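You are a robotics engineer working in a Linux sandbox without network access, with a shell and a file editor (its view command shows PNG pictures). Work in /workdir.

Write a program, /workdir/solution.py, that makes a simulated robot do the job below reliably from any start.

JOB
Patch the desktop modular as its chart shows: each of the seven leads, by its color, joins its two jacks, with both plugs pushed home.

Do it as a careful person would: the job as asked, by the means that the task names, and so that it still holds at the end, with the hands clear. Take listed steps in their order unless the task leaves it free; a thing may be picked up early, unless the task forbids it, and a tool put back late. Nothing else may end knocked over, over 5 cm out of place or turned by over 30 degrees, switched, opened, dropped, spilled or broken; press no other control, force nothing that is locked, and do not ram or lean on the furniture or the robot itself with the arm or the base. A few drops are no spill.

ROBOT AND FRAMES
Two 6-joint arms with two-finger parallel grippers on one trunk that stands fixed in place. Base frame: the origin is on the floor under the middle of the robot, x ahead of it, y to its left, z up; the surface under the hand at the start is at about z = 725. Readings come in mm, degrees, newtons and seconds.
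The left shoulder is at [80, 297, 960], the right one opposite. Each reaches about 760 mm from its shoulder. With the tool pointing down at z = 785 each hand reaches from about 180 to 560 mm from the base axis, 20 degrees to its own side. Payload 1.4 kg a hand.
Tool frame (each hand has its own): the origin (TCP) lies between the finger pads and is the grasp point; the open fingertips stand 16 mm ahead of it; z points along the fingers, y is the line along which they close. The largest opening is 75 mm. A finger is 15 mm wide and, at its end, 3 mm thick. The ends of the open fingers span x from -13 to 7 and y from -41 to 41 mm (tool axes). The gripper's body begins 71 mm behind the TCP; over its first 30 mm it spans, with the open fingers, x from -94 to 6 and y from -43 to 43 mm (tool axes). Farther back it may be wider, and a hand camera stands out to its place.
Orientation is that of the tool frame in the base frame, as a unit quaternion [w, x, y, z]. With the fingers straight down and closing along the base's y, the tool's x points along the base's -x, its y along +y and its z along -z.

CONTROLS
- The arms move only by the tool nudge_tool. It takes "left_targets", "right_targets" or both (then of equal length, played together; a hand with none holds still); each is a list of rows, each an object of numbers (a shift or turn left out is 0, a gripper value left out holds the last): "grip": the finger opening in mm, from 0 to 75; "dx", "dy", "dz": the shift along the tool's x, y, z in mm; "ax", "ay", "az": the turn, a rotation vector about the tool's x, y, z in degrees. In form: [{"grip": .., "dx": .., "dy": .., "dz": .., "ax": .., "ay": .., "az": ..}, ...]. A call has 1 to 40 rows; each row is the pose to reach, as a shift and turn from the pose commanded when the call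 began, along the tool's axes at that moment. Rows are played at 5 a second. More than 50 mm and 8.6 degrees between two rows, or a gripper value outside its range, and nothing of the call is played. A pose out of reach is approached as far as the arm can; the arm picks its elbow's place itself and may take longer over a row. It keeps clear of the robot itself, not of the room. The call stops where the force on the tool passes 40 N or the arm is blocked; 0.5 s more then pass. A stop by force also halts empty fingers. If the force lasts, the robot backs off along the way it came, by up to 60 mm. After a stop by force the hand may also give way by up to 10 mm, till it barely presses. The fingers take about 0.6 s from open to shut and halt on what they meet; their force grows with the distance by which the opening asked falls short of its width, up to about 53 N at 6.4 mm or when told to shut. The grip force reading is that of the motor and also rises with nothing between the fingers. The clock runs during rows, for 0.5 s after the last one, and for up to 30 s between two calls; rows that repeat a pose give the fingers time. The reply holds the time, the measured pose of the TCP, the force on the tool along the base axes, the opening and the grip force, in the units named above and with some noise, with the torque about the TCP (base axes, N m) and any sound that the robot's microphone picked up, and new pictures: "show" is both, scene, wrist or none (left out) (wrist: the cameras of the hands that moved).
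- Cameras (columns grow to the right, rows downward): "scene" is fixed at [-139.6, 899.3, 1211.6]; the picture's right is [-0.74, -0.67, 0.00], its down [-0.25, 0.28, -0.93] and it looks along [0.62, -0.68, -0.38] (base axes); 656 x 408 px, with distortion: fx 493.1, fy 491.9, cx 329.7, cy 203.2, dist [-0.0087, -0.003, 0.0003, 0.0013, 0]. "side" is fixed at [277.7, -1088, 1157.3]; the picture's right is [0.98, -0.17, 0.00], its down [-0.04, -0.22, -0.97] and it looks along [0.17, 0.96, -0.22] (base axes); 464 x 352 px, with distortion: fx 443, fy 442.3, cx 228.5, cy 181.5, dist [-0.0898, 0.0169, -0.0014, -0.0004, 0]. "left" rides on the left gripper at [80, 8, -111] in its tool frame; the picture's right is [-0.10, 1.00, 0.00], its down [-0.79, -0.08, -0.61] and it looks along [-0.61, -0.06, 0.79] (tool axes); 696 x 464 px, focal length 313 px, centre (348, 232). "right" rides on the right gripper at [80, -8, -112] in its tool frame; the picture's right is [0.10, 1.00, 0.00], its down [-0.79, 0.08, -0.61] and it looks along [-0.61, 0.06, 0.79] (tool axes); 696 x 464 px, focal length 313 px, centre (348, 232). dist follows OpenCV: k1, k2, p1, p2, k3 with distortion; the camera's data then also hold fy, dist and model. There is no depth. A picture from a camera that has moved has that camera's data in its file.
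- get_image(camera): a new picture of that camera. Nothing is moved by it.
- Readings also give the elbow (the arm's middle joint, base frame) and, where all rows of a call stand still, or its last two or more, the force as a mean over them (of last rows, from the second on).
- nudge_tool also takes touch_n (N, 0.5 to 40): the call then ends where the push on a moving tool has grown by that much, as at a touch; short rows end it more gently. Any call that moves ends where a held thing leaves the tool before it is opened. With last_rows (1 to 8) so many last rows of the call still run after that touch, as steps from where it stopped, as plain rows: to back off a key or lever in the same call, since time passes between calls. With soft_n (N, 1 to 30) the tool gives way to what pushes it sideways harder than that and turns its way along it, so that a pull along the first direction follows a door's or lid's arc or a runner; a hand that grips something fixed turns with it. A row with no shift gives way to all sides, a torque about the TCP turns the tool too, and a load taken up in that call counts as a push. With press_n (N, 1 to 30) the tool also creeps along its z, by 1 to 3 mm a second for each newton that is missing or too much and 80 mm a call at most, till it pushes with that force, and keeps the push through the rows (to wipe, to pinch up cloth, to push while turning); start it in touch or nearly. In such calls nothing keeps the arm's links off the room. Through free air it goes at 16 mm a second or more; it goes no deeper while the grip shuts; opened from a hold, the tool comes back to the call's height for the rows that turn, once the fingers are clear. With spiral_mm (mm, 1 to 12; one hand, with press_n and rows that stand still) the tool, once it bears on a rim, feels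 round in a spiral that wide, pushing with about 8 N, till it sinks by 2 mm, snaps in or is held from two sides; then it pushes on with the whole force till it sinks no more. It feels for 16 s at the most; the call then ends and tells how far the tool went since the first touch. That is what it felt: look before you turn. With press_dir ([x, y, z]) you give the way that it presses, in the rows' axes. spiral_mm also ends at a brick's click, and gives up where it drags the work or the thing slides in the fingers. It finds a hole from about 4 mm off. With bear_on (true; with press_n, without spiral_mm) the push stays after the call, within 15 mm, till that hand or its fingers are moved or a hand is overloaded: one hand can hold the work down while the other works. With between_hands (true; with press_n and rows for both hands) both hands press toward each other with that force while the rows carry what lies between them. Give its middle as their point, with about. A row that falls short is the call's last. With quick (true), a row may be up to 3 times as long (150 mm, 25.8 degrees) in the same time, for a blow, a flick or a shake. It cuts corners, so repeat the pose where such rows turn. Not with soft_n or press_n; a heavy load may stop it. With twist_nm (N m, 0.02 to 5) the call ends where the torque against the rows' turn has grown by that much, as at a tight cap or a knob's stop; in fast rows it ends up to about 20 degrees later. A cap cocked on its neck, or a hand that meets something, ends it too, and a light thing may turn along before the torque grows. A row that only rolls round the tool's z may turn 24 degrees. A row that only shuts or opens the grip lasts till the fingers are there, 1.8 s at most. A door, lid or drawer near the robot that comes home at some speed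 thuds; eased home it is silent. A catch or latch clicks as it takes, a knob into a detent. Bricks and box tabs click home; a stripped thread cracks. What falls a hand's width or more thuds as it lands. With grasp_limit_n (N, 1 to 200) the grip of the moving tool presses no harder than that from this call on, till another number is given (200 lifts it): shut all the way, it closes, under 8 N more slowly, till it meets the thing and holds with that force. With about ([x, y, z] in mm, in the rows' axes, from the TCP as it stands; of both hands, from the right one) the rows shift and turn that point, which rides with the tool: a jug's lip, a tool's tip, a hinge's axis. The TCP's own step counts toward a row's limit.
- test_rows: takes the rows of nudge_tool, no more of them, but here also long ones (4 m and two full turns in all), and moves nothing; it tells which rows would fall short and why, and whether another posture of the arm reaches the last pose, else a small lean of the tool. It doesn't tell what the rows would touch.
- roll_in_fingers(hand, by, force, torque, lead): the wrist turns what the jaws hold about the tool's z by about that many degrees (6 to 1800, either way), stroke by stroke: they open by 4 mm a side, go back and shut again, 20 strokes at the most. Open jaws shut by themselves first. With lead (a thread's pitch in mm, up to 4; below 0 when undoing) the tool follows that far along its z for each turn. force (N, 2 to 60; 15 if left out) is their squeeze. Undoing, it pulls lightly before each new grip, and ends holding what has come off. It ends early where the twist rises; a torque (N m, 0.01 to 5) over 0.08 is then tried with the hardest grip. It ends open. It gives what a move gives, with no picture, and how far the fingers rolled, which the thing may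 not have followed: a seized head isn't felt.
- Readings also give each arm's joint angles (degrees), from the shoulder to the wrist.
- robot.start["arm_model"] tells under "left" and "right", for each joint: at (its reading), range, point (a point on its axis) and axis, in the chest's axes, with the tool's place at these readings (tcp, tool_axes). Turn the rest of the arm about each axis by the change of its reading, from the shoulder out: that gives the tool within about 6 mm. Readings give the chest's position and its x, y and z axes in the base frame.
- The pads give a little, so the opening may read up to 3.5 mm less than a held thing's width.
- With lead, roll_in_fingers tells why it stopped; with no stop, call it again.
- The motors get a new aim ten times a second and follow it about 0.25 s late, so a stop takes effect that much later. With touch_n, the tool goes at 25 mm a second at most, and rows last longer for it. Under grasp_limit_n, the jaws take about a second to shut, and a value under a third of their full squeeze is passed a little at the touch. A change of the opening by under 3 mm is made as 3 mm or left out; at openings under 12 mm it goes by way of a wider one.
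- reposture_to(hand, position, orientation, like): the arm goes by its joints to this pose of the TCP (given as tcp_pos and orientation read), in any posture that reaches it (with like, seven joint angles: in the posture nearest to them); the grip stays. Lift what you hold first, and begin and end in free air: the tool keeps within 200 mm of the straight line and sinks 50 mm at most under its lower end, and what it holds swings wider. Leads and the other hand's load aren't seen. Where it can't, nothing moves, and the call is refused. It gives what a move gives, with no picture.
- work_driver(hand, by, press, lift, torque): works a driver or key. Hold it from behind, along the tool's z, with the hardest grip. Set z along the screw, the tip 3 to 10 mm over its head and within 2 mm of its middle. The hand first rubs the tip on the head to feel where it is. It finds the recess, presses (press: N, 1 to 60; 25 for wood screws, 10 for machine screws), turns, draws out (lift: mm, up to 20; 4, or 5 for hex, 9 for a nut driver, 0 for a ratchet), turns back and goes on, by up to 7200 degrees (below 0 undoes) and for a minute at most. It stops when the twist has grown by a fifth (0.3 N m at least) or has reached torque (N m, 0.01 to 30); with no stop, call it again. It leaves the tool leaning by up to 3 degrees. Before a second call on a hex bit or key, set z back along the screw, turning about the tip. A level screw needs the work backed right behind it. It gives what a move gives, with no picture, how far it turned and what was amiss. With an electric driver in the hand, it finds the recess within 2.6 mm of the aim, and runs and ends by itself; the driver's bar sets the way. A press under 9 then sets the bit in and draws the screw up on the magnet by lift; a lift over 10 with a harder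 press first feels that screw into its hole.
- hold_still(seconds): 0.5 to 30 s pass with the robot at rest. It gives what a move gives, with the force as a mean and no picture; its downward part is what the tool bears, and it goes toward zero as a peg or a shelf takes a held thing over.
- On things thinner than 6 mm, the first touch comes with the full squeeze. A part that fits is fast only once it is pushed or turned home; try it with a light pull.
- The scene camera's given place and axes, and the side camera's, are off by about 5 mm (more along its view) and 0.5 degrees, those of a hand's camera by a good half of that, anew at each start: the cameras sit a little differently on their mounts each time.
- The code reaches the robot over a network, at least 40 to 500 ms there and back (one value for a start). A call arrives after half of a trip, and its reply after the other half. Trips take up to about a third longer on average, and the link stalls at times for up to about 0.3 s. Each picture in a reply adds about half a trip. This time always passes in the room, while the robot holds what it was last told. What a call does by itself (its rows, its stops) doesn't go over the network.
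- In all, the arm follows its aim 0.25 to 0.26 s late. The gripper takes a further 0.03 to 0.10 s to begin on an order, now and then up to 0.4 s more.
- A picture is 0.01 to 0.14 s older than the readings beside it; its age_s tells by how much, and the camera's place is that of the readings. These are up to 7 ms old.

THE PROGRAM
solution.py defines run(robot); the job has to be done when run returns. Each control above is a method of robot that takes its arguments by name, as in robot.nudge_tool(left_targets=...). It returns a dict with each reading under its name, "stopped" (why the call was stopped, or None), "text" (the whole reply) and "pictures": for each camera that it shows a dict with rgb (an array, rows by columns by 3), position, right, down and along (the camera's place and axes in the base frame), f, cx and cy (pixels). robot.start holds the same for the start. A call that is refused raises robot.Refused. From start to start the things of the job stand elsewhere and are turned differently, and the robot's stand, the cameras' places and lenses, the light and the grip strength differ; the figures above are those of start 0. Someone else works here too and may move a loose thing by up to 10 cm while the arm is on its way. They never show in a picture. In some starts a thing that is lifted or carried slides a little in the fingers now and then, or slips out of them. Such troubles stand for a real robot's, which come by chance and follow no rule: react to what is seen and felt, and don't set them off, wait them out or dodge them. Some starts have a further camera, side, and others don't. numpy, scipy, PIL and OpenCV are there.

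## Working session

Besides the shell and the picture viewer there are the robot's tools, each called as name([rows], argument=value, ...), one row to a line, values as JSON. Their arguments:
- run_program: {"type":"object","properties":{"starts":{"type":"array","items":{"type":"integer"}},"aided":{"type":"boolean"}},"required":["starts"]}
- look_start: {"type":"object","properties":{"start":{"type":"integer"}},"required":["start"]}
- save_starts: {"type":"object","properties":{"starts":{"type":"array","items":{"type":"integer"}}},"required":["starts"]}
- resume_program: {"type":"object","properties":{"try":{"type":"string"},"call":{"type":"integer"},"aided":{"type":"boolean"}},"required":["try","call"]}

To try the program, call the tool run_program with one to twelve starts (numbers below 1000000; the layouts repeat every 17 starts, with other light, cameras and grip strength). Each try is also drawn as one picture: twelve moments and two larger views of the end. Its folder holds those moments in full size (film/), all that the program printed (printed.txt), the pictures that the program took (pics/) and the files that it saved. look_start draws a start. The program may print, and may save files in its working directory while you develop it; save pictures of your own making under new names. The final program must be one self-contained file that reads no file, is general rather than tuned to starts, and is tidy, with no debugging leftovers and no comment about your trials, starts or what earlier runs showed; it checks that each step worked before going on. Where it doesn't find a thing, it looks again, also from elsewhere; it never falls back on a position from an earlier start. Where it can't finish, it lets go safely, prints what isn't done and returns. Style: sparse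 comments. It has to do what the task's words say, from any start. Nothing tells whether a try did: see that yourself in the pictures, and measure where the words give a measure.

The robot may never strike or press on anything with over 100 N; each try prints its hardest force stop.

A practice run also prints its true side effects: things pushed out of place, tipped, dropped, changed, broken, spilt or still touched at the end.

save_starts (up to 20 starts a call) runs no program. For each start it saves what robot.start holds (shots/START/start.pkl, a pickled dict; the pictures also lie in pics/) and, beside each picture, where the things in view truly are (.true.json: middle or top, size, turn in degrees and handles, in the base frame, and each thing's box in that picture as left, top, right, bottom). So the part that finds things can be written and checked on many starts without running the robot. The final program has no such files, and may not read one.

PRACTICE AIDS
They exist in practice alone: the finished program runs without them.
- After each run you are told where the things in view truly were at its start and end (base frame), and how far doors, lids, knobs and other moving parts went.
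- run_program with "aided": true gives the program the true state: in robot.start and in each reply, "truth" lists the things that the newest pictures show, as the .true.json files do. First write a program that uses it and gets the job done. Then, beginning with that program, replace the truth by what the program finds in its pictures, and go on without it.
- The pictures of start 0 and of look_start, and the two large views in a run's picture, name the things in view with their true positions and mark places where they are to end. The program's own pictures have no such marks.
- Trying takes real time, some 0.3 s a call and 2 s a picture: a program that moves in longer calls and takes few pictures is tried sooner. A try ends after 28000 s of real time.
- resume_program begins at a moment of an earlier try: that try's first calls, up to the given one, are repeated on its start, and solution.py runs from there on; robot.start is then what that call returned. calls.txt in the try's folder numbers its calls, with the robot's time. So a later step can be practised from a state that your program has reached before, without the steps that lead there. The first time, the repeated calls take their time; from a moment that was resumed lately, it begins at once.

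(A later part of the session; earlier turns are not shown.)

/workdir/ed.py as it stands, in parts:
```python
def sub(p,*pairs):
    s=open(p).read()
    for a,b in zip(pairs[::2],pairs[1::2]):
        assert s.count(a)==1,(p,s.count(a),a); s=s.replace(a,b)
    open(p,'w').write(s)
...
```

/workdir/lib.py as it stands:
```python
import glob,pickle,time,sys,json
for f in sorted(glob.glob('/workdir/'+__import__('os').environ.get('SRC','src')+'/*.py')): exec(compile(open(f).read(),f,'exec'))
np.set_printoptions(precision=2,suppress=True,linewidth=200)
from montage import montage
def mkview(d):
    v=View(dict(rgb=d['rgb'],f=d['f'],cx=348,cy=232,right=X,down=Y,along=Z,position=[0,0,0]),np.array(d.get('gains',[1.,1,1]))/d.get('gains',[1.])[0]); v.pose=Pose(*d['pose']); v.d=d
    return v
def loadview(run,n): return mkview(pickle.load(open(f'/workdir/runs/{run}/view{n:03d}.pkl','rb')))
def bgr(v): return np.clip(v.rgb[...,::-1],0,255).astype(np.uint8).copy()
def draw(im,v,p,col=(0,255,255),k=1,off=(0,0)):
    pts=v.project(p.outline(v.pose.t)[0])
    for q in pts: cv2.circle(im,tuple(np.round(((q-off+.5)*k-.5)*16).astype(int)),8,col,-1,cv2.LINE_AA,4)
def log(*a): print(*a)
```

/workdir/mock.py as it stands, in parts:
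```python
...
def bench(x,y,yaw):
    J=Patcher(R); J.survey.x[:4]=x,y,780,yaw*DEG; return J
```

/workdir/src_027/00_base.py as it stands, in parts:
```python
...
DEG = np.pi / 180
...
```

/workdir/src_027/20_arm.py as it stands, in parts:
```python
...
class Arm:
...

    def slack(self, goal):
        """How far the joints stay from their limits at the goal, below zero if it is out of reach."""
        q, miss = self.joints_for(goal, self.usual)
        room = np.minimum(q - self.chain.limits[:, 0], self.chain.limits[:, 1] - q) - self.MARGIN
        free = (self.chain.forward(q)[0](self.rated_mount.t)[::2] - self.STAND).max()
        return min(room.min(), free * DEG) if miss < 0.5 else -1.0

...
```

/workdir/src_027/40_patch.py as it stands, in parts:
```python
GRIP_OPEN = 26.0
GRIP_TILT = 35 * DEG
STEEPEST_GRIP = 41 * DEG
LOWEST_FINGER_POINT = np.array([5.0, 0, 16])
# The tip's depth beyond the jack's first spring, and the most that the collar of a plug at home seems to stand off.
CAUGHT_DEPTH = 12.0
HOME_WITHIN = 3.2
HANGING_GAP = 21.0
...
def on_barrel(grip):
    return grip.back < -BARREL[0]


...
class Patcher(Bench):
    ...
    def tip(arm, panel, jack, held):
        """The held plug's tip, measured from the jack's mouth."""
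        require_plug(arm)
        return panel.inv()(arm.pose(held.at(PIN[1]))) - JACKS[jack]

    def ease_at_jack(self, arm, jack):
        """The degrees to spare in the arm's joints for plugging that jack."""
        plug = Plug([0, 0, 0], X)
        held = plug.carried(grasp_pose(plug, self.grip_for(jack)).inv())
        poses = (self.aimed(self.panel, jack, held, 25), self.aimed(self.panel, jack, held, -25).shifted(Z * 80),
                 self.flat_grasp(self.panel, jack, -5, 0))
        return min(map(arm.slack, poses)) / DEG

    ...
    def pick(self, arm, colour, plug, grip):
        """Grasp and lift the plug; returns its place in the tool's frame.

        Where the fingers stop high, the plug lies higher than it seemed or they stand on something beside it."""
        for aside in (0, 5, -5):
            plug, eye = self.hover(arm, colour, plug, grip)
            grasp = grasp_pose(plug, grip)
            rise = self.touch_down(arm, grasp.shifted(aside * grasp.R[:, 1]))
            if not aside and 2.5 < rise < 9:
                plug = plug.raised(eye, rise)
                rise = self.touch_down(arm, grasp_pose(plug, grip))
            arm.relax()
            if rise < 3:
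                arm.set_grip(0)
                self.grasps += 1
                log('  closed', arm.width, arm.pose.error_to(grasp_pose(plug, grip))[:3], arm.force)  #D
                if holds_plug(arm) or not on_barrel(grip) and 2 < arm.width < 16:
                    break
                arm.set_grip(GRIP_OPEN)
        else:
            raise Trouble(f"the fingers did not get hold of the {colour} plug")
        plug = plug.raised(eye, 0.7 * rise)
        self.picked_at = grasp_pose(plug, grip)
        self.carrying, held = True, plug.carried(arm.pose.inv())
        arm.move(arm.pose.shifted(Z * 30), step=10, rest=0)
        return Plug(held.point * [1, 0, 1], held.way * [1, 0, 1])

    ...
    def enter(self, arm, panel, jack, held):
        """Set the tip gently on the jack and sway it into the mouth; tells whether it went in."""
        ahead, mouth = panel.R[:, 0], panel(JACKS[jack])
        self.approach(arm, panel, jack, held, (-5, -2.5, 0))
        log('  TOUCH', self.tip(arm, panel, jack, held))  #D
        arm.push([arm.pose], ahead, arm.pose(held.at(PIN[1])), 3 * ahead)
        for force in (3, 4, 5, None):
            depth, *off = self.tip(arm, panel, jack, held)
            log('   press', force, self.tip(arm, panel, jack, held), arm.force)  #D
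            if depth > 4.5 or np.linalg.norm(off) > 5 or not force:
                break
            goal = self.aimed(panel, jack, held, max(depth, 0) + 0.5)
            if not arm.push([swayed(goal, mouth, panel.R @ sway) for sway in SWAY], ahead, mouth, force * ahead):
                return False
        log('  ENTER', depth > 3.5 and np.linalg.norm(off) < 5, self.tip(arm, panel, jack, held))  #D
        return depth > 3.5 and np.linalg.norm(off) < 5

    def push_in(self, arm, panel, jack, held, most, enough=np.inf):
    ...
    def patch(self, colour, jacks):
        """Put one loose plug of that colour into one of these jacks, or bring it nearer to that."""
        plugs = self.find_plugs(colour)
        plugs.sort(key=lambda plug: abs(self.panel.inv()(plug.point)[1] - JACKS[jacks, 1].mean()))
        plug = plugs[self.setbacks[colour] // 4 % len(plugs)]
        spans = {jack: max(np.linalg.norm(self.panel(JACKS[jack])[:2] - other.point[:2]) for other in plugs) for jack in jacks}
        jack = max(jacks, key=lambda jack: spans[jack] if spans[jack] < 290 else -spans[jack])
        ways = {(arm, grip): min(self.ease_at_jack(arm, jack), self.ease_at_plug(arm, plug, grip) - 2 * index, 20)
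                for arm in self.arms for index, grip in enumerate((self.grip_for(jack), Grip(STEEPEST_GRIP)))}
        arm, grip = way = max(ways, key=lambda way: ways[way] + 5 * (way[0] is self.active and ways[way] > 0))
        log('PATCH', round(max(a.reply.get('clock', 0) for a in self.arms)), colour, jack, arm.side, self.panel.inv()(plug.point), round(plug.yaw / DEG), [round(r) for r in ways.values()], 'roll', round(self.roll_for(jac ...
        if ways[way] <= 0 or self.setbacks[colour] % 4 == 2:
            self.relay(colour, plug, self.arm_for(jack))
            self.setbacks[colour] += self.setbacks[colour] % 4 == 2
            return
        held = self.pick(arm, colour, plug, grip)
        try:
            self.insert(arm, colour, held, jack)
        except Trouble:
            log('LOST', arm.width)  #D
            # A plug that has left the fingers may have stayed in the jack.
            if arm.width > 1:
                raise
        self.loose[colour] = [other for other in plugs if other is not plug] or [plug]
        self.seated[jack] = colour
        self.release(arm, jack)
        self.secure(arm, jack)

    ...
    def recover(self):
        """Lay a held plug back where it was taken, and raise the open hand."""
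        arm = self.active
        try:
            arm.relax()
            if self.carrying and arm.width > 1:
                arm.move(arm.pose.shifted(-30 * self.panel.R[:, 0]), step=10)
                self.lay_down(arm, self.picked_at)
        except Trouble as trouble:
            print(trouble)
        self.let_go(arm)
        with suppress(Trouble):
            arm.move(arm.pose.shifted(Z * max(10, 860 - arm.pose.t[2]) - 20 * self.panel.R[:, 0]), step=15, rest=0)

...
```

```bash
cd /workdir; cat src/15_plug.py; cat sv.py
```

```text
# A plug's parts along its axis from the collar's face: from, to, radius at either end.
PIN = (0.0, 29.7, 2.9, 2.9)
COLLAR = (-3.0, 0.0, 7.2, 7.2)
BARREL = (-28.0, -3.0, 7.0, 7.0)
CONE = (-40.0, -28.0, 2.8, 4.1)
MIDDLE = np.mean(BARREL[:2])
CONTOURS = ("barrel", "cone", "pin", "front", "rear", "tip")
# Arcs that show on a plug seen from behind: place, radius, angles from the eye's side, and whether its colour ends there.
ARCS = [(CONE[0], 3.0, np.linspace(-80, 80, 7), False), (CONE[1], CONE[3], np.linspace(-80, 80, 9), False),
        (BARREL[0], 6.8, np.linspace(-70, 70, 13), False), (BARREL[1], BARREL[3], np.linspace(-55, 55, 11), True),
        (BARREL[0], BARREL[2], np.r_[-150:-100:5j, 100:150:5j], True)]


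class Plug:
    """A plug's axis: the middle of its collar's face and the way its pin points."""

    def __init__(self, point, way):
        self.point, self.way = np.array(point, float), unit(np.array(way, float))

    def at(self, distance):
        return self.point + np.multiply.outer(distance, self.way)

    def carried(self, pose):
        return Plug(pose(self.point), pose.R @ self.way)

    def reversed(self):
        return Plug(self.at(2 * MIDDLE), -self.way)

    def raised(self, eye, height):
        """The plug that looks the same from the eye and lies so much higher."""
        ray = eye - self.at(MIDDLE)
        return Plug(self.point + ray * height / ray[2], self.way)

    def distance(self, other):
        return np.linalg.norm(self.at(MIDDLE) - other.at(MIDDLE))

    @property
    def yaw(self):
        return np.arctan2(self.way[1], self.way[0])

    def covers(self, eye, rays, *parts):
        """Which rays from the eye meet one of these parts."""
        start, pace = (eye - self.point) @ self.way, rays @ self.way + 1e-9
        off, drift = eye - self.at(start), rays - np.outer(pace, self.way)
        nearest = -(drift @ off) / (drift ** 2).sum(1)
        hit = np.zeros(len(rays), bool)
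        for low, high, *radii in parts:
            along = np.clip(start + nearest * pace, low, high)
            gap = np.linalg.norm(off + drift * ((along - start) / pace)[:, None], axis=1)
            hit |= gap < np.interp(along, [low, high], radii)
        return hit

    def outline(self, eye):
        """Points of the contours seen from the eye, their tangents, points inside them, and their groups."""
        toward = eye - self.at((eye - self.point) @ self.way)
        front, side = unit(toward), unit(np.cross(self.way, toward))
        rows = []
        for group, (low, high, *radii), count in (("barrel", BARREL, 12), ("cone", CONE, 5), ("pin", PIN, 8)):
            along = np.linspace(low + 1.5, high - 1.5, count)
            radius = np.interp(along, [low, high], radii)
            slope = (radii[1] - radii[0]) / (high - low)
            angle = np.arccos(np.clip((radius + slope * ((eye - self.at(along)) @ self.way)) / np.linalg.norm(toward), -1, 1))
            rows += [(group, s, r, sign * a, slope, s) for sign in (1, -1) for s, r, a in zip(along, radius, angle)]
        rows += [("front", BARREL[1], BARREL[3], a, None, BARREL[1] - 3) for a in np.linspace(-1.1, 1.1, 9)]
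        rows += [("rear", BARREL[0], BARREL[2], a, None, BARREL[0] + 3) for a in np.linspace(0, 2 * np.pi, 24, False)]
        rows += [("tip", PIN[1], PIN[3] - 0.5, a, None, PIN[1] - 3) for a in np.linspace(0, 2 * np.pi, 12, False)]
        groups, along, radius, angle, slope, inner = map(np.array, zip(*rows))
        out = np.outer(np.cos(angle), front) + np.outer(np.sin(angle), side)
        slope = slope.astype(float)[:, None]
        tangents = np.where(np.isnan(slope), np.cross(self.way, out), self.way + slope * out)
        inside = self.at(inner) + out * (radius * (groups == "front"))[:, None]
        return self.at(along) + out * radius[:, None], tangents, inside, groups


def plug_edges(view, plug, colour, reach):
    """Where the plug's contours are found in the picture: pixels, normals, groups and how clear each is."""
    eye = view.pose.t
    points, tangents, inside, groups = plug.outline(eye)
    pixels = view.project(points)
    normals = unit(view.project(points + 0.1 * tangents) - pixels + 1e-9)[:, ::-1] * [1, -1]
    normals *= np.sign(((pixels - view.project(inside)) * normals).sum(1))[:, None]
    metal = (groups == "pin") | (groups == "tip")
    outside = view.rays(pixels + 2 * normals)
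    hidden = plug.covers(eye, outside, BARREL, CONE) | metal & plug.covers(eye, outside, COLLAR, PIN)
    shown = view.sees(pixels, 3) & (~hidden | (groups == "front"))

    steps = np.arange(-reach - 2.5, reach + 2.6, 0.5)
    profile = sample(view.smooth, pixels[:, None] + steps[:, None] * normals[:, None])
    change = np.linalg.norm(profile[:, 7:-3] - profile[:, 3:-7], axis=2)
    inner, outer = profile[:, :-10], profile[:, 10:]
    gate = likeness(inner, colour, 70) - 0.8 * likeness(outer, colour, 0.95 * inner.max(axis=2) + 1)
    gate = np.where(metal[:, None], 1.0, gate.clip(0))
    steps = steps[5:-5]
    peak = np.pad((change[:, 1:-1] >= change[:, :-2]) & (change[:, 1:-1] > change[:, 2:]), ((0, 0), (1, 1)))
    score = peak * np.sqrt(change) * gate * np.exp(-0.5 * (steps / reach) ** 2)
    best = score.argmax(1).clip(1, len(steps) - 2)
    a, b, c = (change[np.arange(len(best)), best + k] for k in (-1, 0, 1))
    shift = steps[best] + 0.5 * np.clip((a - c) / (2 * (a - 2 * b + c) - 1e-6), -1, 1)
    clear = ramp(score.max(1), 2, 5) * np.where(metal, 0.6, 1.0) * shown
    return pixels + shift[:, None] * normals, normals, np.where(shown, groups, ""), clear


def fit_plug(view, guess, colour, prior):
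    """The plug that best explains the view, and the share of each contour that was found.

    prior(plug) gives residuals in standard deviations."""
    across = np.linalg.svd(guess.way[None])[2][1:]

    def make(x):
        way = unit(guess.way + x[3:] @ across / 30)
        return Plug(guess.at(MIDDLE) + x[:3] - MIDDLE * way, way)

    def misses(x):
        return ((view.project(make(x).outline(view.pose.t)[0]) - pixels) * normals).sum(1)

    x = np.zeros(5)
    for reach in (7, 4, 2.5, 2):
        pixels, normals, groups, clear = plug_edges(view, make(x), colour, reach)
        miss, pull = misses(x), prior(make(x))
        slopes = np.array([misses(x + step) - miss for step in np.eye(5) * 0.01]).T / 0.01
        pulls = np.array([prior(make(x + step)) - pull for step in np.eye(5) * 0.01]).T / 0.01
        change = np.zeros(5)
        for scale in (1.0, 0.5, 0.3, 0.25):
            trust = clear / np.sqrt(1 + ((miss + slopes @ change) / (scale * reach)) ** 2) / 0.8
            change = np.linalg.lstsq(np.vstack([slopes * trust[:, None], pulls]), -np.r_[miss * trust, pull], rcond=None)[0]
        x = x + change
    found = (clear > 0.3) & (np.abs(misses(x)) < 1.2)
    return make(x), {name: found[groups == name].sum() / max((groups == name).sum(), 3) for name in CONTOURS}


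def relative_slopes(image, floor):
    """Each channel's gradient to the right and downward, in parts of the steepest one nearby."""
    slopes = np.stack([np.atleast_3d(cv2.Sobel(image, cv2.CV_32F, dx, 1 - dx, scale=1 / 8)) for dx in (1, 0)])
    return slopes / (cv2.dilate(np.sqrt((slopes ** 2).sum((0, 3))), np.ones((5, 5), np.uint8)) + floor)[..., None]


def fit_held(view, colour, grasped, trust):
    """The plug between the fingers, which may have slid or turned since it was grasped. All is in the tool's frame."""
    shading, tinting = relative_slopes(np.log(view.smooth + 15), 0.04), relative_slopes(tint_of(view.smooth, colour), 1.5)
    pitches, slides, lifts = grid = np.meshgrid(np.arange(-24, 18.1, 0.75), np.arange(-12, 10.1, 2), np.arange(-7, 5.1, 0.25), indexing="ij")
    up = np.cross(grasped.way, Y)

    def placed(pitch, slide, lift):
        way = turn(Y * pitch * DEG) @ grasped.way
        return Plug(grasped.at(MIDDLE + slide) + lift * up - MIDDLE * way, way)

    shifts = np.outer(slides[0], grasped.way) + np.outer(lifts[0], up)
    score = -trust * np.log1p(((pitches / 2.5) ** 2 + (slides * trust / 4.5) ** 2 + ((lifts + 0.5) / 1.5) ** 2) / 4)
    for layer, pitch in zip(score, pitches[:, 0, 0]):
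        plug = placed(pitch, 0, 0)
        side = unit(np.cross(plug.way, view.pose.t - plug.point))
        for along, radius, angles, coloured in ARCS:
            out = np.outer(np.cos(angles * DEG), np.cross(side, plug.way)) + np.outer(np.sin(angles * DEG), side)
            points = plug.at(along) + radius * out
            normals = unit(view.project(points + 0.1 * out) - view.project(points))
            pixels = view.project(points + shifts[:, None])
            slope = sum(np.atleast_3d(sample(field, pixels)) * normal[:, None]
                        for field, normal in zip(tinting if coloured else shading, normals.T))
            layer += ((slope.clip(None, 0) if coloured else slope) ** 2).sum((1, 2)).reshape(layer.shape)
    weights = np.exp(score - score.max())
    log('  fit', np.round([np.average(values, weights=weights) for values in grid], 1), round(score.max(), 1))  #D
    return placed(*(np.average(values, weights=weights) for values in grid))


def lying(guess, table):
    """Prior for a plug that lies on the table or on something there."""
    def prior(plug):
        shift = plug.point - guess.point
        sunk = table + np.array([BARREL[2], BARREL[3], PIN[3]]) - plug.at(np.array([BARREL[0], 0, PIN[1]]))[:, 2]
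        return np.r_[shift / [25, 25, 8], plug.way[2] / (4 * DEG), wrap(plug.yaw - guess.yaw) / (25 * DEG), sunk.clip(0)]
    return prior


def hanging(mouth):
    """Prior for a plug that hangs by its tip in the jack with that mouth."""
    def prior(plug):
        gap = (mouth - plug.point) @ plug.way
        return np.r_[(gap - 25) / 3, (plug.at(gap) - mouth) / 1.2, (plug.way[1:] - [0, 0.2]) / [0.25, 0.12]]
    return prior


def cord_ahead(view, plug, colour):
    """How far the lead's colour goes on from the barrel in the plug's own way, 0 to 1."""
    side, reach = unit(np.cross(plug.way, view.pose.t - plug.point)), np.arange(32, 80, 2.0)
    light = 0.6 * np.median(sample(view.smooth, view.project(plug.at(np.arange(-25, -5)))).max(axis=1))
    points = plug.at(reach + MIDDLE)[:, None] + np.multiply.outer(np.outer(0.3 * reach - 5, np.linspace(-1, 1, 31)), side)
    like = likeness(sample(view.smooth, view.project(points), cv2.BORDER_CONSTANT), colour, light)
    return like.mean(axis=0).max()


def distinct(plugs, apart=13):
    kept = []
    for plug in plugs:
        if all(plug.distance(other) > apart for other in kept):
            kept.append(plug)
    return kept


def spot_plugs(view, colour, level):
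    """Rough places of the plugs of that colour that lie at about that level."""
    ground = cv2.morphologyEx(view.smooth.max(axis=2), cv2.MORPH_OPEN, np.ones((45, 45), np.uint8))
    like = likeness(view.smooth, colour, np.clip(2.1 * ground, 70, 170))
    mask = cv2.morphologyEx((like > 0.5).astype(np.uint8), cv2.MORPH_CLOSE, np.ones((3, 3), np.uint8))
    depth = cv2.GaussianBlur(cv2.distanceTransform(mask, cv2.DIST_L2, 5), (0, 0), 1.0)
    pixels = np.argwhere((depth > 2.5) & (depth >= cv2.dilate(depth, np.ones((9, 9)))))[:, ::-1]
    middles = view.on_level(pixels, level)
    distance = (middles - view.pose.t) @ view.pose.R[:, 2]
    radius = depth[pixels[:, 1], pixels[:, 0]] * distance / view.f
    # Along and across from the barrel's middle, and how much the colour is expected there.
    along, across, weight = np.array([(s, y, 1.0) for s in (-10, -3, 3, 10) for y in (-5, 0, 5)]
                                     + [(s, 0, 1.0) for s in (-18, -22, -26, -31)]
                                     + [(s, 0, -1.0 if COLOURS[colour] else -0.2) for s in (25, 30, 35, 40)]
                                     + [(s, y, -1.0) for s in (-30, -23, 24, 30) for y in (-6, 6)]
                                     + [(s, y, -0.5) for s in (-10, 0, 10) for y in (-10.5, 10.5)]).T
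    # The lead's other plug may lie close along one side.
    weights = [weight] + [np.where((side * across > 5.5) & (along < 20), 0.2 * weight, weight) for side in (1, -1)]
    ways = np.array([heading(yaw) for yaw in np.arange(0, 360, 6) * DEG])[:, None]
    spots = []
    for middle, size in zip(middles, radius):
        if not 3.8 < size < 17 or (middle - view.pose.t) @ view.pose.R[:, 2] > 480:
            continue
        sides = unit(np.cross(ways, view.pose.t - middle))
        for aside, weight in zip((0, -size / 2, size / 2), weights[:3 if size > 8.5 else 1]):
            centres = middle + ways * np.arange(-15, 16, 3.0)[:, None] + sides * aside
            places = centres[:, :, None] + (ways * along[:, None] + sides * across[:, None])[:, None]
            score = sample(like, view.project(places).reshape(-1, len(weight), 2), cv2.BORDER_CONSTANT) @ weight
            best = np.unravel_index(score.argmax(), centres.shape[:2])
            if score.max() > 8:
                way = ways[best[0], 0]
                spots.append((score.max(), Plug(centres[best] - MIDDLE * way, way)))
    return distinct((plug for _, plug in sorted(spots, key=lambda spot: -spot[0])), 10)


def convincing(found):
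    return found["barrel"] > 0.45 and sum(found.values()) - found["barrel"] > 2.3 + 3 * max(0.6 - found["barrel"], 0)


def has_colour(view, plug, colour):
    """Whether the shaded parts of the plug, which glare has not changed, are nearest to that colour."""
    if COLOURS[colour] is None:
        return True
    side = unit(np.cross(plug.way, view.pose.t - plug.point))
    points = plug.at(np.arange(-32, -6, 1.5))[:, None] + np.outer(np.linspace(-6, 6, 13), side)
    colours = sample(view.smooth, view.project(points.reshape(-1, 3)))
    colours = colours[likeness(colours, colour, 0) > 0.5]
    if len(colours) < 20:
        return False
    doubts = hue_doubts(hsv(np.median(colours[np.argsort(colours[:, 1])[:len(colours) // 3]], axis=0))[0])
    return min(doubts, key=doubts.get) == colour
# sv.py cols scale [x0 y0 w h] run:n ...  -> v/a.png
from lib import *
a=sys.argv[1:]; cols,k=int(a[0]),float(a[1]); a=a[2:]; box=None
if ':' not in a[0]: box=list(map(int,a[:4])); a=a[4:]
ims=[]
for spec in a:
    run,ns=spec.split(':')
    for n in ns.split(','):
        im=bgr(loadview(run.replace('_','_start'),int(n)))
        if box: im=im[box[1]:box[1]+box[3],box[0]:box[0]+box[2]]
        im=cv2.resize(im,None,fx=k,fy=k,interpolation=cv2.INTER_CUBIC); cv2.putText(im,f'{run}:{n}',(4,14),0,.5,(0,255,0)); ims.append(im)
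while len(ims)%cols: ims.append(ims[0]*0)
cv2.imwrite('v/a.png',np.vstack([np.hstack(ims[i:i+cols]) for i in range(0,len(ims),cols)]))
```

```bash
cd /workdir; python3 sv.py 3 1.4 168 100 360 330 027_232:101,103,108,180,182,186 027_236:115,117,118
```

```text
(no output)
```

View /workdir/v/a.png

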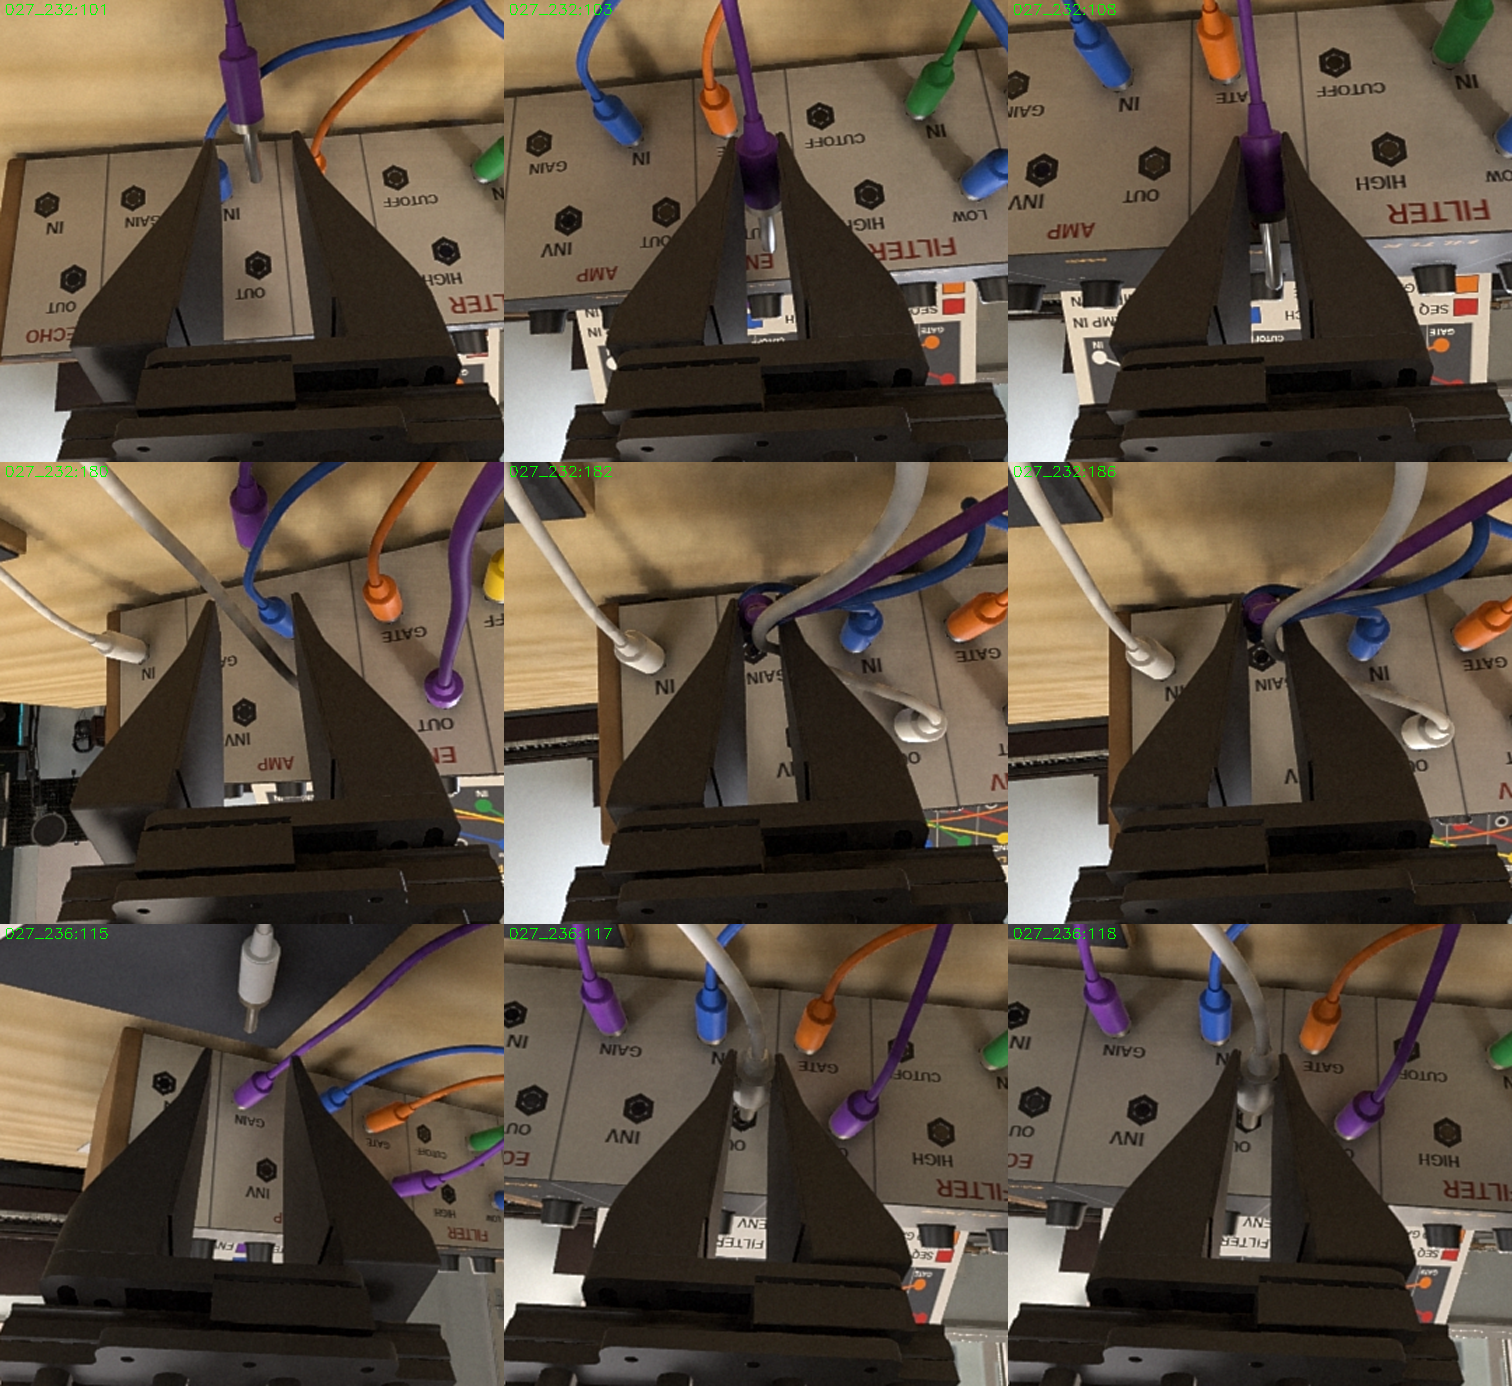

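```bash
cd /workdir; head -20 src/10_panel.py; grep -n "get_image" runs/027_start236/calls.txt | sed -n '117,123p' | cut -c1-150; n=$(grep -n "get_image" runs/027_start236/calls.txt | sed -n '119p' | cut -d: -f1); sed -n "$n,+22p" runs/027_start236/calls.txt | cut -c1-160; cat e16.py e17.py
```

```text
# Panel frame: x into the case, y to the left, z up. Jacks 0-8 are the upper row from the left, 9-17 the lower.
PITCH = 48.0
JACKS = np.array([[0, (4 - column) * PITCH + 9 * row, 21 * row] for row in (1, -1) for column in range(9)])
PANEL_Z = 780.0
FACE_HALF = np.array([216.0, 56.0])


def dark_spots(view):
    """Centres and diameters of compact dark spots on a lighter ground."""
    gray = cv2.GaussianBlur(view.gray, (0, 0), 0.7)
    ratio = gray / (cv2.morphologyEx(gray, cv2.MORPH_CLOSE, np.ones((31, 31), np.uint8)) + 1)
    labels, _ = ndimage.label(ndimage.binary_fill_holes(ratio < 0.6))
    spots = []
    for index, box in enumerate(ndimage.find_objects(labels), 1):
        box = tuple(slice(max(s.start - 2, 0), s.stop + 2) for s in box)
        blob = labels[box] == index
        if not 25 <= blob.sum() <= 1200:
            continue
        axes = np.linalg.eigvalsh(np.cov(np.nonzero(blob), bias=True))
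        if axes[0] < 0.2 * axes[1] or blob.sum() < 0.95 * 4 * np.pi * np.sqrt(axes.prod()):
764:764 1118.6 s get_image
770:770 1124.4 s get_image
784:784 1141.6 s get_image
797:797 1158.1 s get_image
810:810 1174.4 s get_image
824:824 1191.8 s get_image
837:837 1208.2 s get_image
784 1141.6 s get_image
785 1143.2 s nudge_tool
786 1144.2 s nudge_tool
787 1145.3 s nudge_tool
788 1146.4 s nudge_tool
789 1149.6 s nudge_tool
790 1150.8 s nudge_tool
791 1152.9 s nudge_tool
792 1153.9 s nudge_tool
793 1154.9 s nudge_tool
794 1156.0 s nudge_tool
795 1157.0 s nudge_tool
796 1158.0 s nudge_tool
797 1158.1 s get_image
798 1159.5 s nudge_tool
799 1160.5 s nudge_tool
800 1161.6 s nudge_tool
801 1162.6 s nudge_tool
802 1165.9 s nudge_tool
803 1167.1 s nudge_tool
804 1169.1 s nudge_tool
805 1170.1 s nudge_tool
806 1171.2 s nudge_tool
def aim_of(arm,goal,way,point,force):
    q = arm.joints_for(goal)[0]
    onward = arm.joints_for(goal.shifted(3 * way), q)[0] - q
    wrench = np.r_[force, np.cross(point - goal.t, force)]
    spring = arm.chain.forward(q + arm.offset)[1].T @ wrench / arm.STIFFNESS
    spring *= min(1, arm.MOST_LAG / (np.abs(spring).max() + 1e-9))
    return q + arm.PLAY * np.clip(onward / (0.1 * DEG), -1, 1) + spring
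NAME=['cur']
_push_in=Patcher.push_in
def push_in(self,arm,panel,jack,held,most,enough=np.inf):
    if most<20: return _push_in(self,arm,panel,jack,held,most,enough)
    rng=np.random.default_rng(len(VIEWS)+START); ahead, mouth, snaps = panel.R[:, 0], panel(JACKS[jack]), arm.snaps
    tip=lambda:self.tip(arm, panel, jack, held)
    first=tip()[0]
    def go(sway,force,rows=2):
        goal=swayed(self.aimed(panel, jack, held, tip()[0] + 1.5),mouth,panel.R@sway)
        went=arm.push([goal]*rows,ahead,mouth,force*(ahead-.05*Z))
        log('   home',sway,force,tip(),arm.force,panel.R.T @ self.aimed(panel,jack,held,0).error_to(arm.pose)[3:] / DEG)
        return went
    for f in (5,5,8,8): go(np.zeros(3),f,1)
    freed='none'
    if tip()[0]>23: freed='free'
    else:
        for amp in (2,4,6,8):
            for k in rng.permutation(4):
                sway=np.array([(0,1,0),(0,-1,0),(0,0,1),(0,0,-1)][k])*amp*[1,1,.75]
                d=tip()[0]; went=go(sway,8); a=tip()[0]
                if went and a<24: went=go(np.zeros(3),8)
                if tip()[0]>23.5: freed=['p+','p-','y+','y-'][k]+str(amp)+('' if a>23.5 else 'back'); break
                if not went: freed='stop'; break
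            if freed!='none': break
    arm.relax()
    log('TRIAL',freed,jack,round(first,1),round(tip()[0],1))
    for force in (5,5,6,7,9,11,13,15,17,19):
        d=self.tip(arm,panel,jack,held)[0]
        if d<17.5-.15*force+1: break
        for _ in range(3):
            g=self.aimed(panel,jack,held,d-1.5)
            arm.push([swayed(g,mouth,panel.R@s) for s in SWAY[[0,1,4]]*[1,.3,.3]],-ahead,mouth,-force*ahead)
            e=self.tip(arm,panel,jack,held)[0]
            log('   pull',force,self.tip(arm,panel,jack,held),arm.force)
            if e>d-1.2 or e<21: break
            d=e
    arm.relax()
Patcher.push_in=push_in
def run(robot):
    J=Patcher(robot); rng=np.random.default_rng(START)
    try:
        J.find_panel()
        J.calibrate(J.left, [(170, 170, 900, -25, 35), (100, 190, 860, 0, 25, 15), (90, 60, 850, 10, 45),(90, -120, 850, 0, 30, -15), (170, -150, 900, 20, 35)])
        J.look_for(['orange'],[J.panel([-115,170,0])])
        arm=J.left
        for jack in [(11,0),(9,2),(13,1),(12,4)][START%4]:
            plug=min(J.find_plugs('orange'),key=lambda p:abs(p.yaw))
            J.insert(arm,'orange',J.pick(arm,'orange',plug,Grip(GRIP_TILT)),jack)
            J.loose['orange']=[p for p in J.loose['orange'] if p.distance(plug)>20]
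            J.seated[jack]='orange'; J.release(arm,jack)
            for name in range(7):
                NAME[0]=name
                gap,panel=J.inspect(arm,jack)
                J.push_home(arm,panel,jack,12 if gap is None else gap,0)
    except Exception: log(traceback.format_exc()); print('crash')
def run(robot):
    J=Patcher(robot); out=[]; rng=np.random.default_rng(START)
    arm,other=(J.left,J.right) if START%2 else (J.right,J.left); s=1 if arm is J.left else -1
    J.park(other)
    def test(arm,goal):
        rows=[]
        for g in (goal.shifted(Z*(900-goal.t[2])),goal):
            step=arm.chain.forward(arm.aim)[0].inv()@g
            rows.append(dict(zip(("dx", "dy", "dz", "ax", "ay", "az"), np.r_[step.t, rotvec(step.R) / DEG].tolist())))
        return robot.test_rows(**{arm.side+'_targets':rows})
    arm.move(Pose(tool_axes(0,25*DEG),[380,s*100,900]),step=35)
    while len(out)<450:
        p=rng.uniform([220,-250,0,-80,5],[400,550,1,80,41]); z=rng.choice([745,745,810,885])
        g=Pose(tool_axes(p[3]*DEG,p[4]*DEG),[p[0],s*p[1],z])
        if arm.slack(g)<0: continue
        out.append((s,g.R,g.t,arm.joints_for(g,arm.usual)[0],test(arm,g)['text']))
    pickle.dump(out,open('reach.pkl','wb'))
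```

```bash
cd /workdir; cat > solution.py <<'E'
def run(robot):
    r=robot.get_image(camera='right')
    for t in r['truth'] if isinstance(r['truth'],list) else [r['truth']]:
        s=str(t)
        if 'white' in s or 'modular' in s or 'synth' in s: print(s[:400])
E
```

```text
(no output)
```

resume_program(try="027_start236", call=789, aided=true)

```text
start 236: the program ran to its end; ended at 1150 s after 1 calls; force stops 0; side effects: pb white lead a is still touched; picture: runs/028_start236/film.png
truly, at the start (base frame, mm): red synth lead middle [338.0, 571.0, 740.0]; red synth plug middle [462.0, 589.0, 744.0], turned -90.0 degrees; red synth plug middle [462.0, 552.0, 744.0], turned -90.0 degrees; orange synth lead middle [338.0, 349.0, 740.0]; orange synth plug middle [462.0, 367.0, 744.0], turned -90.0 degrees; orange synth plug middle [462.0, 331.0, 744.0], turned -90.0 degrees; yellow synth lead middle [338.0, -194.0, 740.0]; yellow synth plug middle [462.0, -176.0, 744.0], turned -90.0 degrees; yellow synth plug middle [462.0, -212.0, 744.0], turned -90.0 degrees; green synth lead middle [338.0, 423.0, 740.0]; green synth plug middle [462.0, 441.0, 744.0], turned -90.0 degrees; green synth plug middle [462.0, 405.0, 744.0], turned -90.0 degrees; blue synth lead middle [338.0, 497.0, 740.0]; blue synth plug middle [462.0, 516.0, 744.0], turned -90.0 degrees; blue synth plug middle [462.0, 478.0, 744.0], turned -90.0 degrees; purple synth lead middle [338.0, -46.0, 740.0]
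truly, at the end (base frame, mm): red synth lead middle [422.0, 287.0, 756.0]; red synth plug middle [526.0, 222.0, 759.0], turned -91.0 degrees; red synth plug middle [528.0, 336.0, 801.0], turned -91.0 degrees; orange synth lead middle [441.0, 201.0, 746.0]; orange synth plug middle [523.0, 78.0, 759.0], turned -91.0 degrees; orange synth plug middle [527.0, 318.0, 759.0], turned -91.0 degrees; yellow synth lead middle [338.0, -194.0, 740.0]; yellow synth plug middle [462.0, -177.0, 744.0], turned -90.0 degrees; yellow synth plug middle [462.0, -212.0, 744.0], turned -90.0 degrees; green synth lead middle [406.0, 215.0, 755.0]; green synth plug middle [526.0, 240.0, 801.0], turned -91.0 degrees; green synth plug middle [525.0, 174.0, 759.0], turned -91.0 degrees; blue synth lead middle [427.0, 120.0, 755.0]; blue synth plug middle [522.0, 30.0, 759.0], turned -91.0 degrees; blue synth plug middle [525.0, 192.0, 801.0], turned -91.0 degrees; purple synth lead middle [404.0, 47.0, 756.0]
6.0], 'corners': [[362.0, 282.0, 727.0], [493.0, 223.0, 759.0], [495.0, 337.0, 801.0], [363.0, 305.0, 736.0]], 'top_z': 801.0}
{'name': 'red synth plug', 'centre': [526.0, 222.0, 759.0], 'size': [14.0, 14.0, 70.0], 'yaw': -91.0, 'tilt': 90, 'foot_top_z': [750.0, 768.0]}
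{'name': 'red synth plug', 'centre': [528.0, 336.0, 801.0], 'size': [14.0, 14.0, 70.0], 'yaw': -91.0, 'tilt': 90, 'foot_top_z': [793.0, 808.0]}
{'name': 'orange synth lead', 'centre': [441.0, 201.0, 746.0], 'corners': [[464.0, 87.0, 754.0], [490.0, 79.0, 758.0], [494.0, 319.0, 759.0], [464.0, 308.0, 754.0]], 'top_z': 759.0}
{'name': 'orange synth plug', 'centre': [523.0, 78.0, 759.0], 'size': [14.0, 14.0, 70.0], 'yaw': -91.0, 'tilt': 90, 'foot_top_z': [751.0, 767.0]}
{'name': 'orange synth plug', 'centre': [527.0, 318.0, 759.0], 'size': [14.0, 14.0, 70.0], 'yaw': -91.0, 'tilt': 90, 'foot_top_z': [752.0, 766.0]}
{'name': 'yellow synth lead', 'centre': [338.0, -194.0, 740.0], 'corners': [[429.0, -212.0, 744.0], [429.0, -177.0, 744.0], [268.0, -173.0, 739.0], [260.0, -209.0, 739.0]], 'top_z': 744.0}
{'name': 'yellow synth plug', 'centre': [462.0, -177.0, 744.0], 'size': [14.0, 14.0, 70.0], 'yaw': -90.0, 'tilt': 90, 'foot_top_z': [736.0, 752.0]}
{'name': 'yellow synth plug', 'centre': [462.0, -212.0, 744.0], 'size': [14.0, 14.0, 70.0], 'yaw': -90.0, 'tilt': 90, 'foot_top_z': [737.0, 751.0]}
{'name': 'green synth lead', 'centre': [406.0, 215.0, 755.0], 'corners': [[492.0, 175.0, 759.0], [493.0, 241.0, 801.0], [340.0, 241.0, 729.0], [339.0, 199.0, 731.0]], 'top_z': 801.0}
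{'name': 'green synth plug', 'centre': [526.0, 240.0, 801.0], 'size': [14.0, 14.0, 70.0], 'yaw': -91.0, 'tilt': 90, 'foot_top_z': [793.0, 809.0]}
{'name': 'green synth plug', 'centre': [525.0, 174.0, 759.0], 'size': [14.0, 14.0, 70.0], 'yaw': -91.0, 'tilt': 90, 'foot_top_z': [751.0, 767.0]}
{'name': 'blue synth lead', 'centre': [427.0, 120.0, 755.0], 'corners': [[371.0, 118.0, 727.0], [489.0, 31.0, 758.0], [492.0, 193.0, 800.0], [370.0, 135.0, 733.0]], 'top_z': 800.0}
{'name': 'blue synth plug', 'centre': [522.0, 30.0, 759.0], 'size': [14.0, 14.0, 70.0], 'yaw': -91.0, 'tilt': 90, 'foot_top_z': [749.0, 768.0]}
{'name': 'blue synth plug', 'centre': [525.0, 192.0, 801.0], 'size': [14.0, 14.0, 70.0], 'yaw': -91.0, 'tilt': 90, 'foot_top_z': [793.0, 809.0]}
{'name': 'purple synth lead', 'centre': [404.0, 47.0, 756.0], 'corners': [[340.0, 34.0, 727.0], [489.0, -18.0, 759.0], [490.0, 97.0, 801.0], [343.0, 77.0, 740.0]], 'top_z': 801.0}
```

```bash
cd /workdir; grep -i "white\|modular" runs/028_start236/printed.txt | cut -c1-300; grep "purple synth plug" runs/028_start236/printed.txt; ls runs/028_start236/pics; python3 -c "
import cv2,glob
f=sorted(glob.glob('runs/028_start236/pics/*right.png'))[-1]; im=cv2.imread(f)[180:380,230:450]; cv2.imwrite('v/a.png',cv2.resize(im,None,fx=4,fy=4,interpolation=cv2.INTER_CUBIC))"
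```

```text
851_right.json
851_right.png
```

View /workdir/v/a.png

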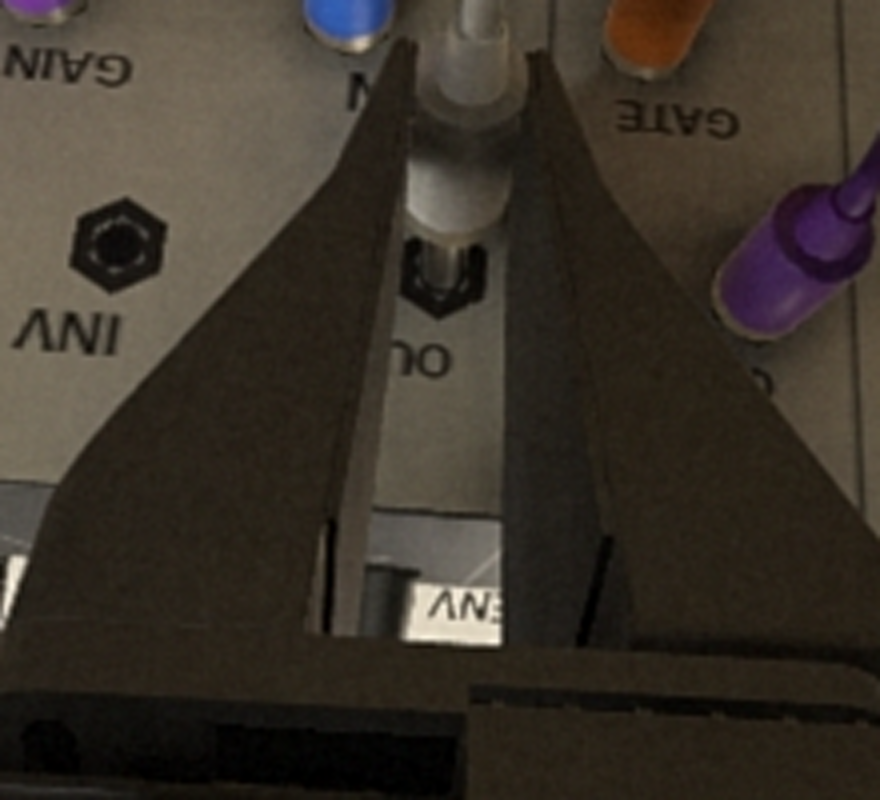

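```bash
cd /workdir; python3 - <<'E'
from ed import *
sub('src/20_arm.py','''    def slack(self, goal):
        """How far the joints stay from their limits at the goal, below zero if it is out of reach."""''','''    def slack(self, goal, bend=0.0):
        """How far the joints stay from their limits at the goal, and the elbow above that bend; below zero if out of reach."""''',
'return min(room.min(), free * DEG) if','return min(room.min(), free * DEG, q[2] - bend) if')
sub('src/40_patch.py','''LOWEST_FINGER_POINT = np.array([5.0, 0, 16])
''','''LOWEST_FINGER_POINT = np.array([5.0, 0, 16])
# With a straighter elbow the hand cannot be guided finely enough for a jack.
STEADY_BEND = 56 * DEG
''','return min(map(arm.slack, poses)) / DEG','return min(arm.slack(pose, STEADY_BEND) for pose in poses) / DEG',
'not on_barrel(grip) and 2 < arm.width < 16','not on_barrel(grip) and SHUT < arm.width < 16',
'            if arm.width > 1:\n                raise','            if arm.width > SHUT:\n                raise',
'self.carrying and arm.width > 1:','self.carrying and arm.width > SHUT:',
'GRIP_OPEN = 26.0\n','GRIP_OPEN = 26.0\nSHUT = 0.8\n',
'''        log('  ENTER', depth > 3.5 and np.linalg.norm(off) < 5, self.tip(arm, panel, jack, held))  #D
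        return depth > 3.5 and np.linalg.norm(off) < 5
''','''        log('  ENTER', depth > 3.5 and np.linalg.norm(off) < (10 if depth > 5 else 5), self.tip(arm, panel, jack, held))  #D
        # With the tip well in, the hand may have sunk off the jack's axis.
        return depth > 3.5 and np.linalg.norm(off) < (10 if depth > 5 else 5)
''')
E
cat > t61.py <<'E'
from mock import *
for x,y,yaw in [(557,64,-8),(557,64,6),(540,100,0),(557,130,-8),(557,170,6),(520,140,4),(484,64,0),(557,268,-8),(484,268,6)]:
    J=bench(x,y,yaw)
    E=np.array([[J.ease_at_jack(a,j) for j in range(18)] for a in J.arms])
    print(x,y,yaw,'worst',E.max(0).min().round(),'\n',E.clip(-9,30).round().astype(int))
E
python3 t61.py; grep -h "^calibrated right" runs/02[1-7]*/log.txt | awk '{print $5,$6,$8}' | tr -d '[]' | awk '{printf "%d,%d,%d\n",$1/5+.5,$2/5+.5,$3}' | sort -u | awk -F, '{printf "(%d %d %d) ",$1*5,$2*5,$3}'
```

```text
557 64 -8 worst 19.0 
 [[30 30 30 30 30 27 17  3 -9 30 30 30 30 30 25 15  0 -9]
 [-9 -9 -9 -9 -9  1 19 30 30 -9 -9 -9 -9 -9 11 27 30 30]]
557 64 6 worst 16.0 
 [[30 30 30 30 29 16 -2 -9 -9 30 30 30 30 27 13 -8 -9 -9]
 [-9 -9 -9 -9 -8  9 20 29 30 -9 -9 -9 -9  2 16 26 30 30]]
540 100 0 worst 24.0 
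 [[30 30 30 30 30 30 24  9 -9 30 30 30 30 30 30 21  5 -9]
 [-9 -9 -9 -9 -9 -1 16 29 30 -9 -9 -9 -9 -9  9 24 30 30]]
557 130 -8 worst 24.0 
 [[30 30 30 30 30 30 30 24 12 30 30 30 30 30 30 30 22 10]
 [-9 -9 -9 -9 -9 -9 -4 16 30 -9 -9 -9 -9 -9 -9  7 24 30]]
557 170 6 worst 12.0 
 [[30 30 30 30 30 30 28 15 -3 30 30 30 30 30 30 26 12 -8]
 [-9 -9 -9 -9 -9 -9 -9  1 14 -9 -9 -9 -9 -9 -9 -8  9 20]]
520 140 4 worst 24.0 
 [[29 30 30 30 30 30 30 22  6 30 30 30 30 30 30 30 19  1]
 [-9 -9 -9 -9 -9 -9 11 24 30 -9 -9 -9 -9 -9  3 19 30 30]]
484 64 0 worst 24.0 
 [[24 26 30 30 30 30 30 15 -7 30 30 30 30 30 30 27 10 -9]
 [-9 -9 -9 -8 14 29 30 30 30 -9 -9 -9  4 22 30 30 30 30]]
557 268 -8 worst 29.0 
 [[29 30 30 30 30 30 30 30 30 30 30 30 30 30 30 30 30 30]
 [-9 -9 -9 -9 -9 -9 -9 -9 -9 -9 -9 -9 -9 -9 -9 -9 -9 -6]]
484 268 6 worst 22.0 
 [[29 25 22 22 24 28 30 30 30 30 30 28 29 30 30 30 30 30]
 [-9 -9 -9 -9 -9 -9 -9 -9  8 -9 -9 -9 -9 -9 -9 -9 -1 16]]
(500 135 3) (500 155 -4) (500 160 -4) (505 100 -3) (505 100 0) (505 135 3) (505 145 0) (505 155 -4) (515 180 -10) (515 180 -9) (520 140 4) (520 195 -1) (520 195 0) (540 130 5) (540 235 -1) (540 235 0) (555 200 6) (565 230 4) (480 185 3) (485 270 2) (490 85 1) (490 90 2) (490 90 3) (495 65 -4) (495 120 -2) 
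```

```bash
cd /workdir; sed -i 's/^STEADY_BEND = 56/STEADY_BEND = 60/' src/40_patch.py; ./mk.sh e12.py
```

```text
(no output)
```

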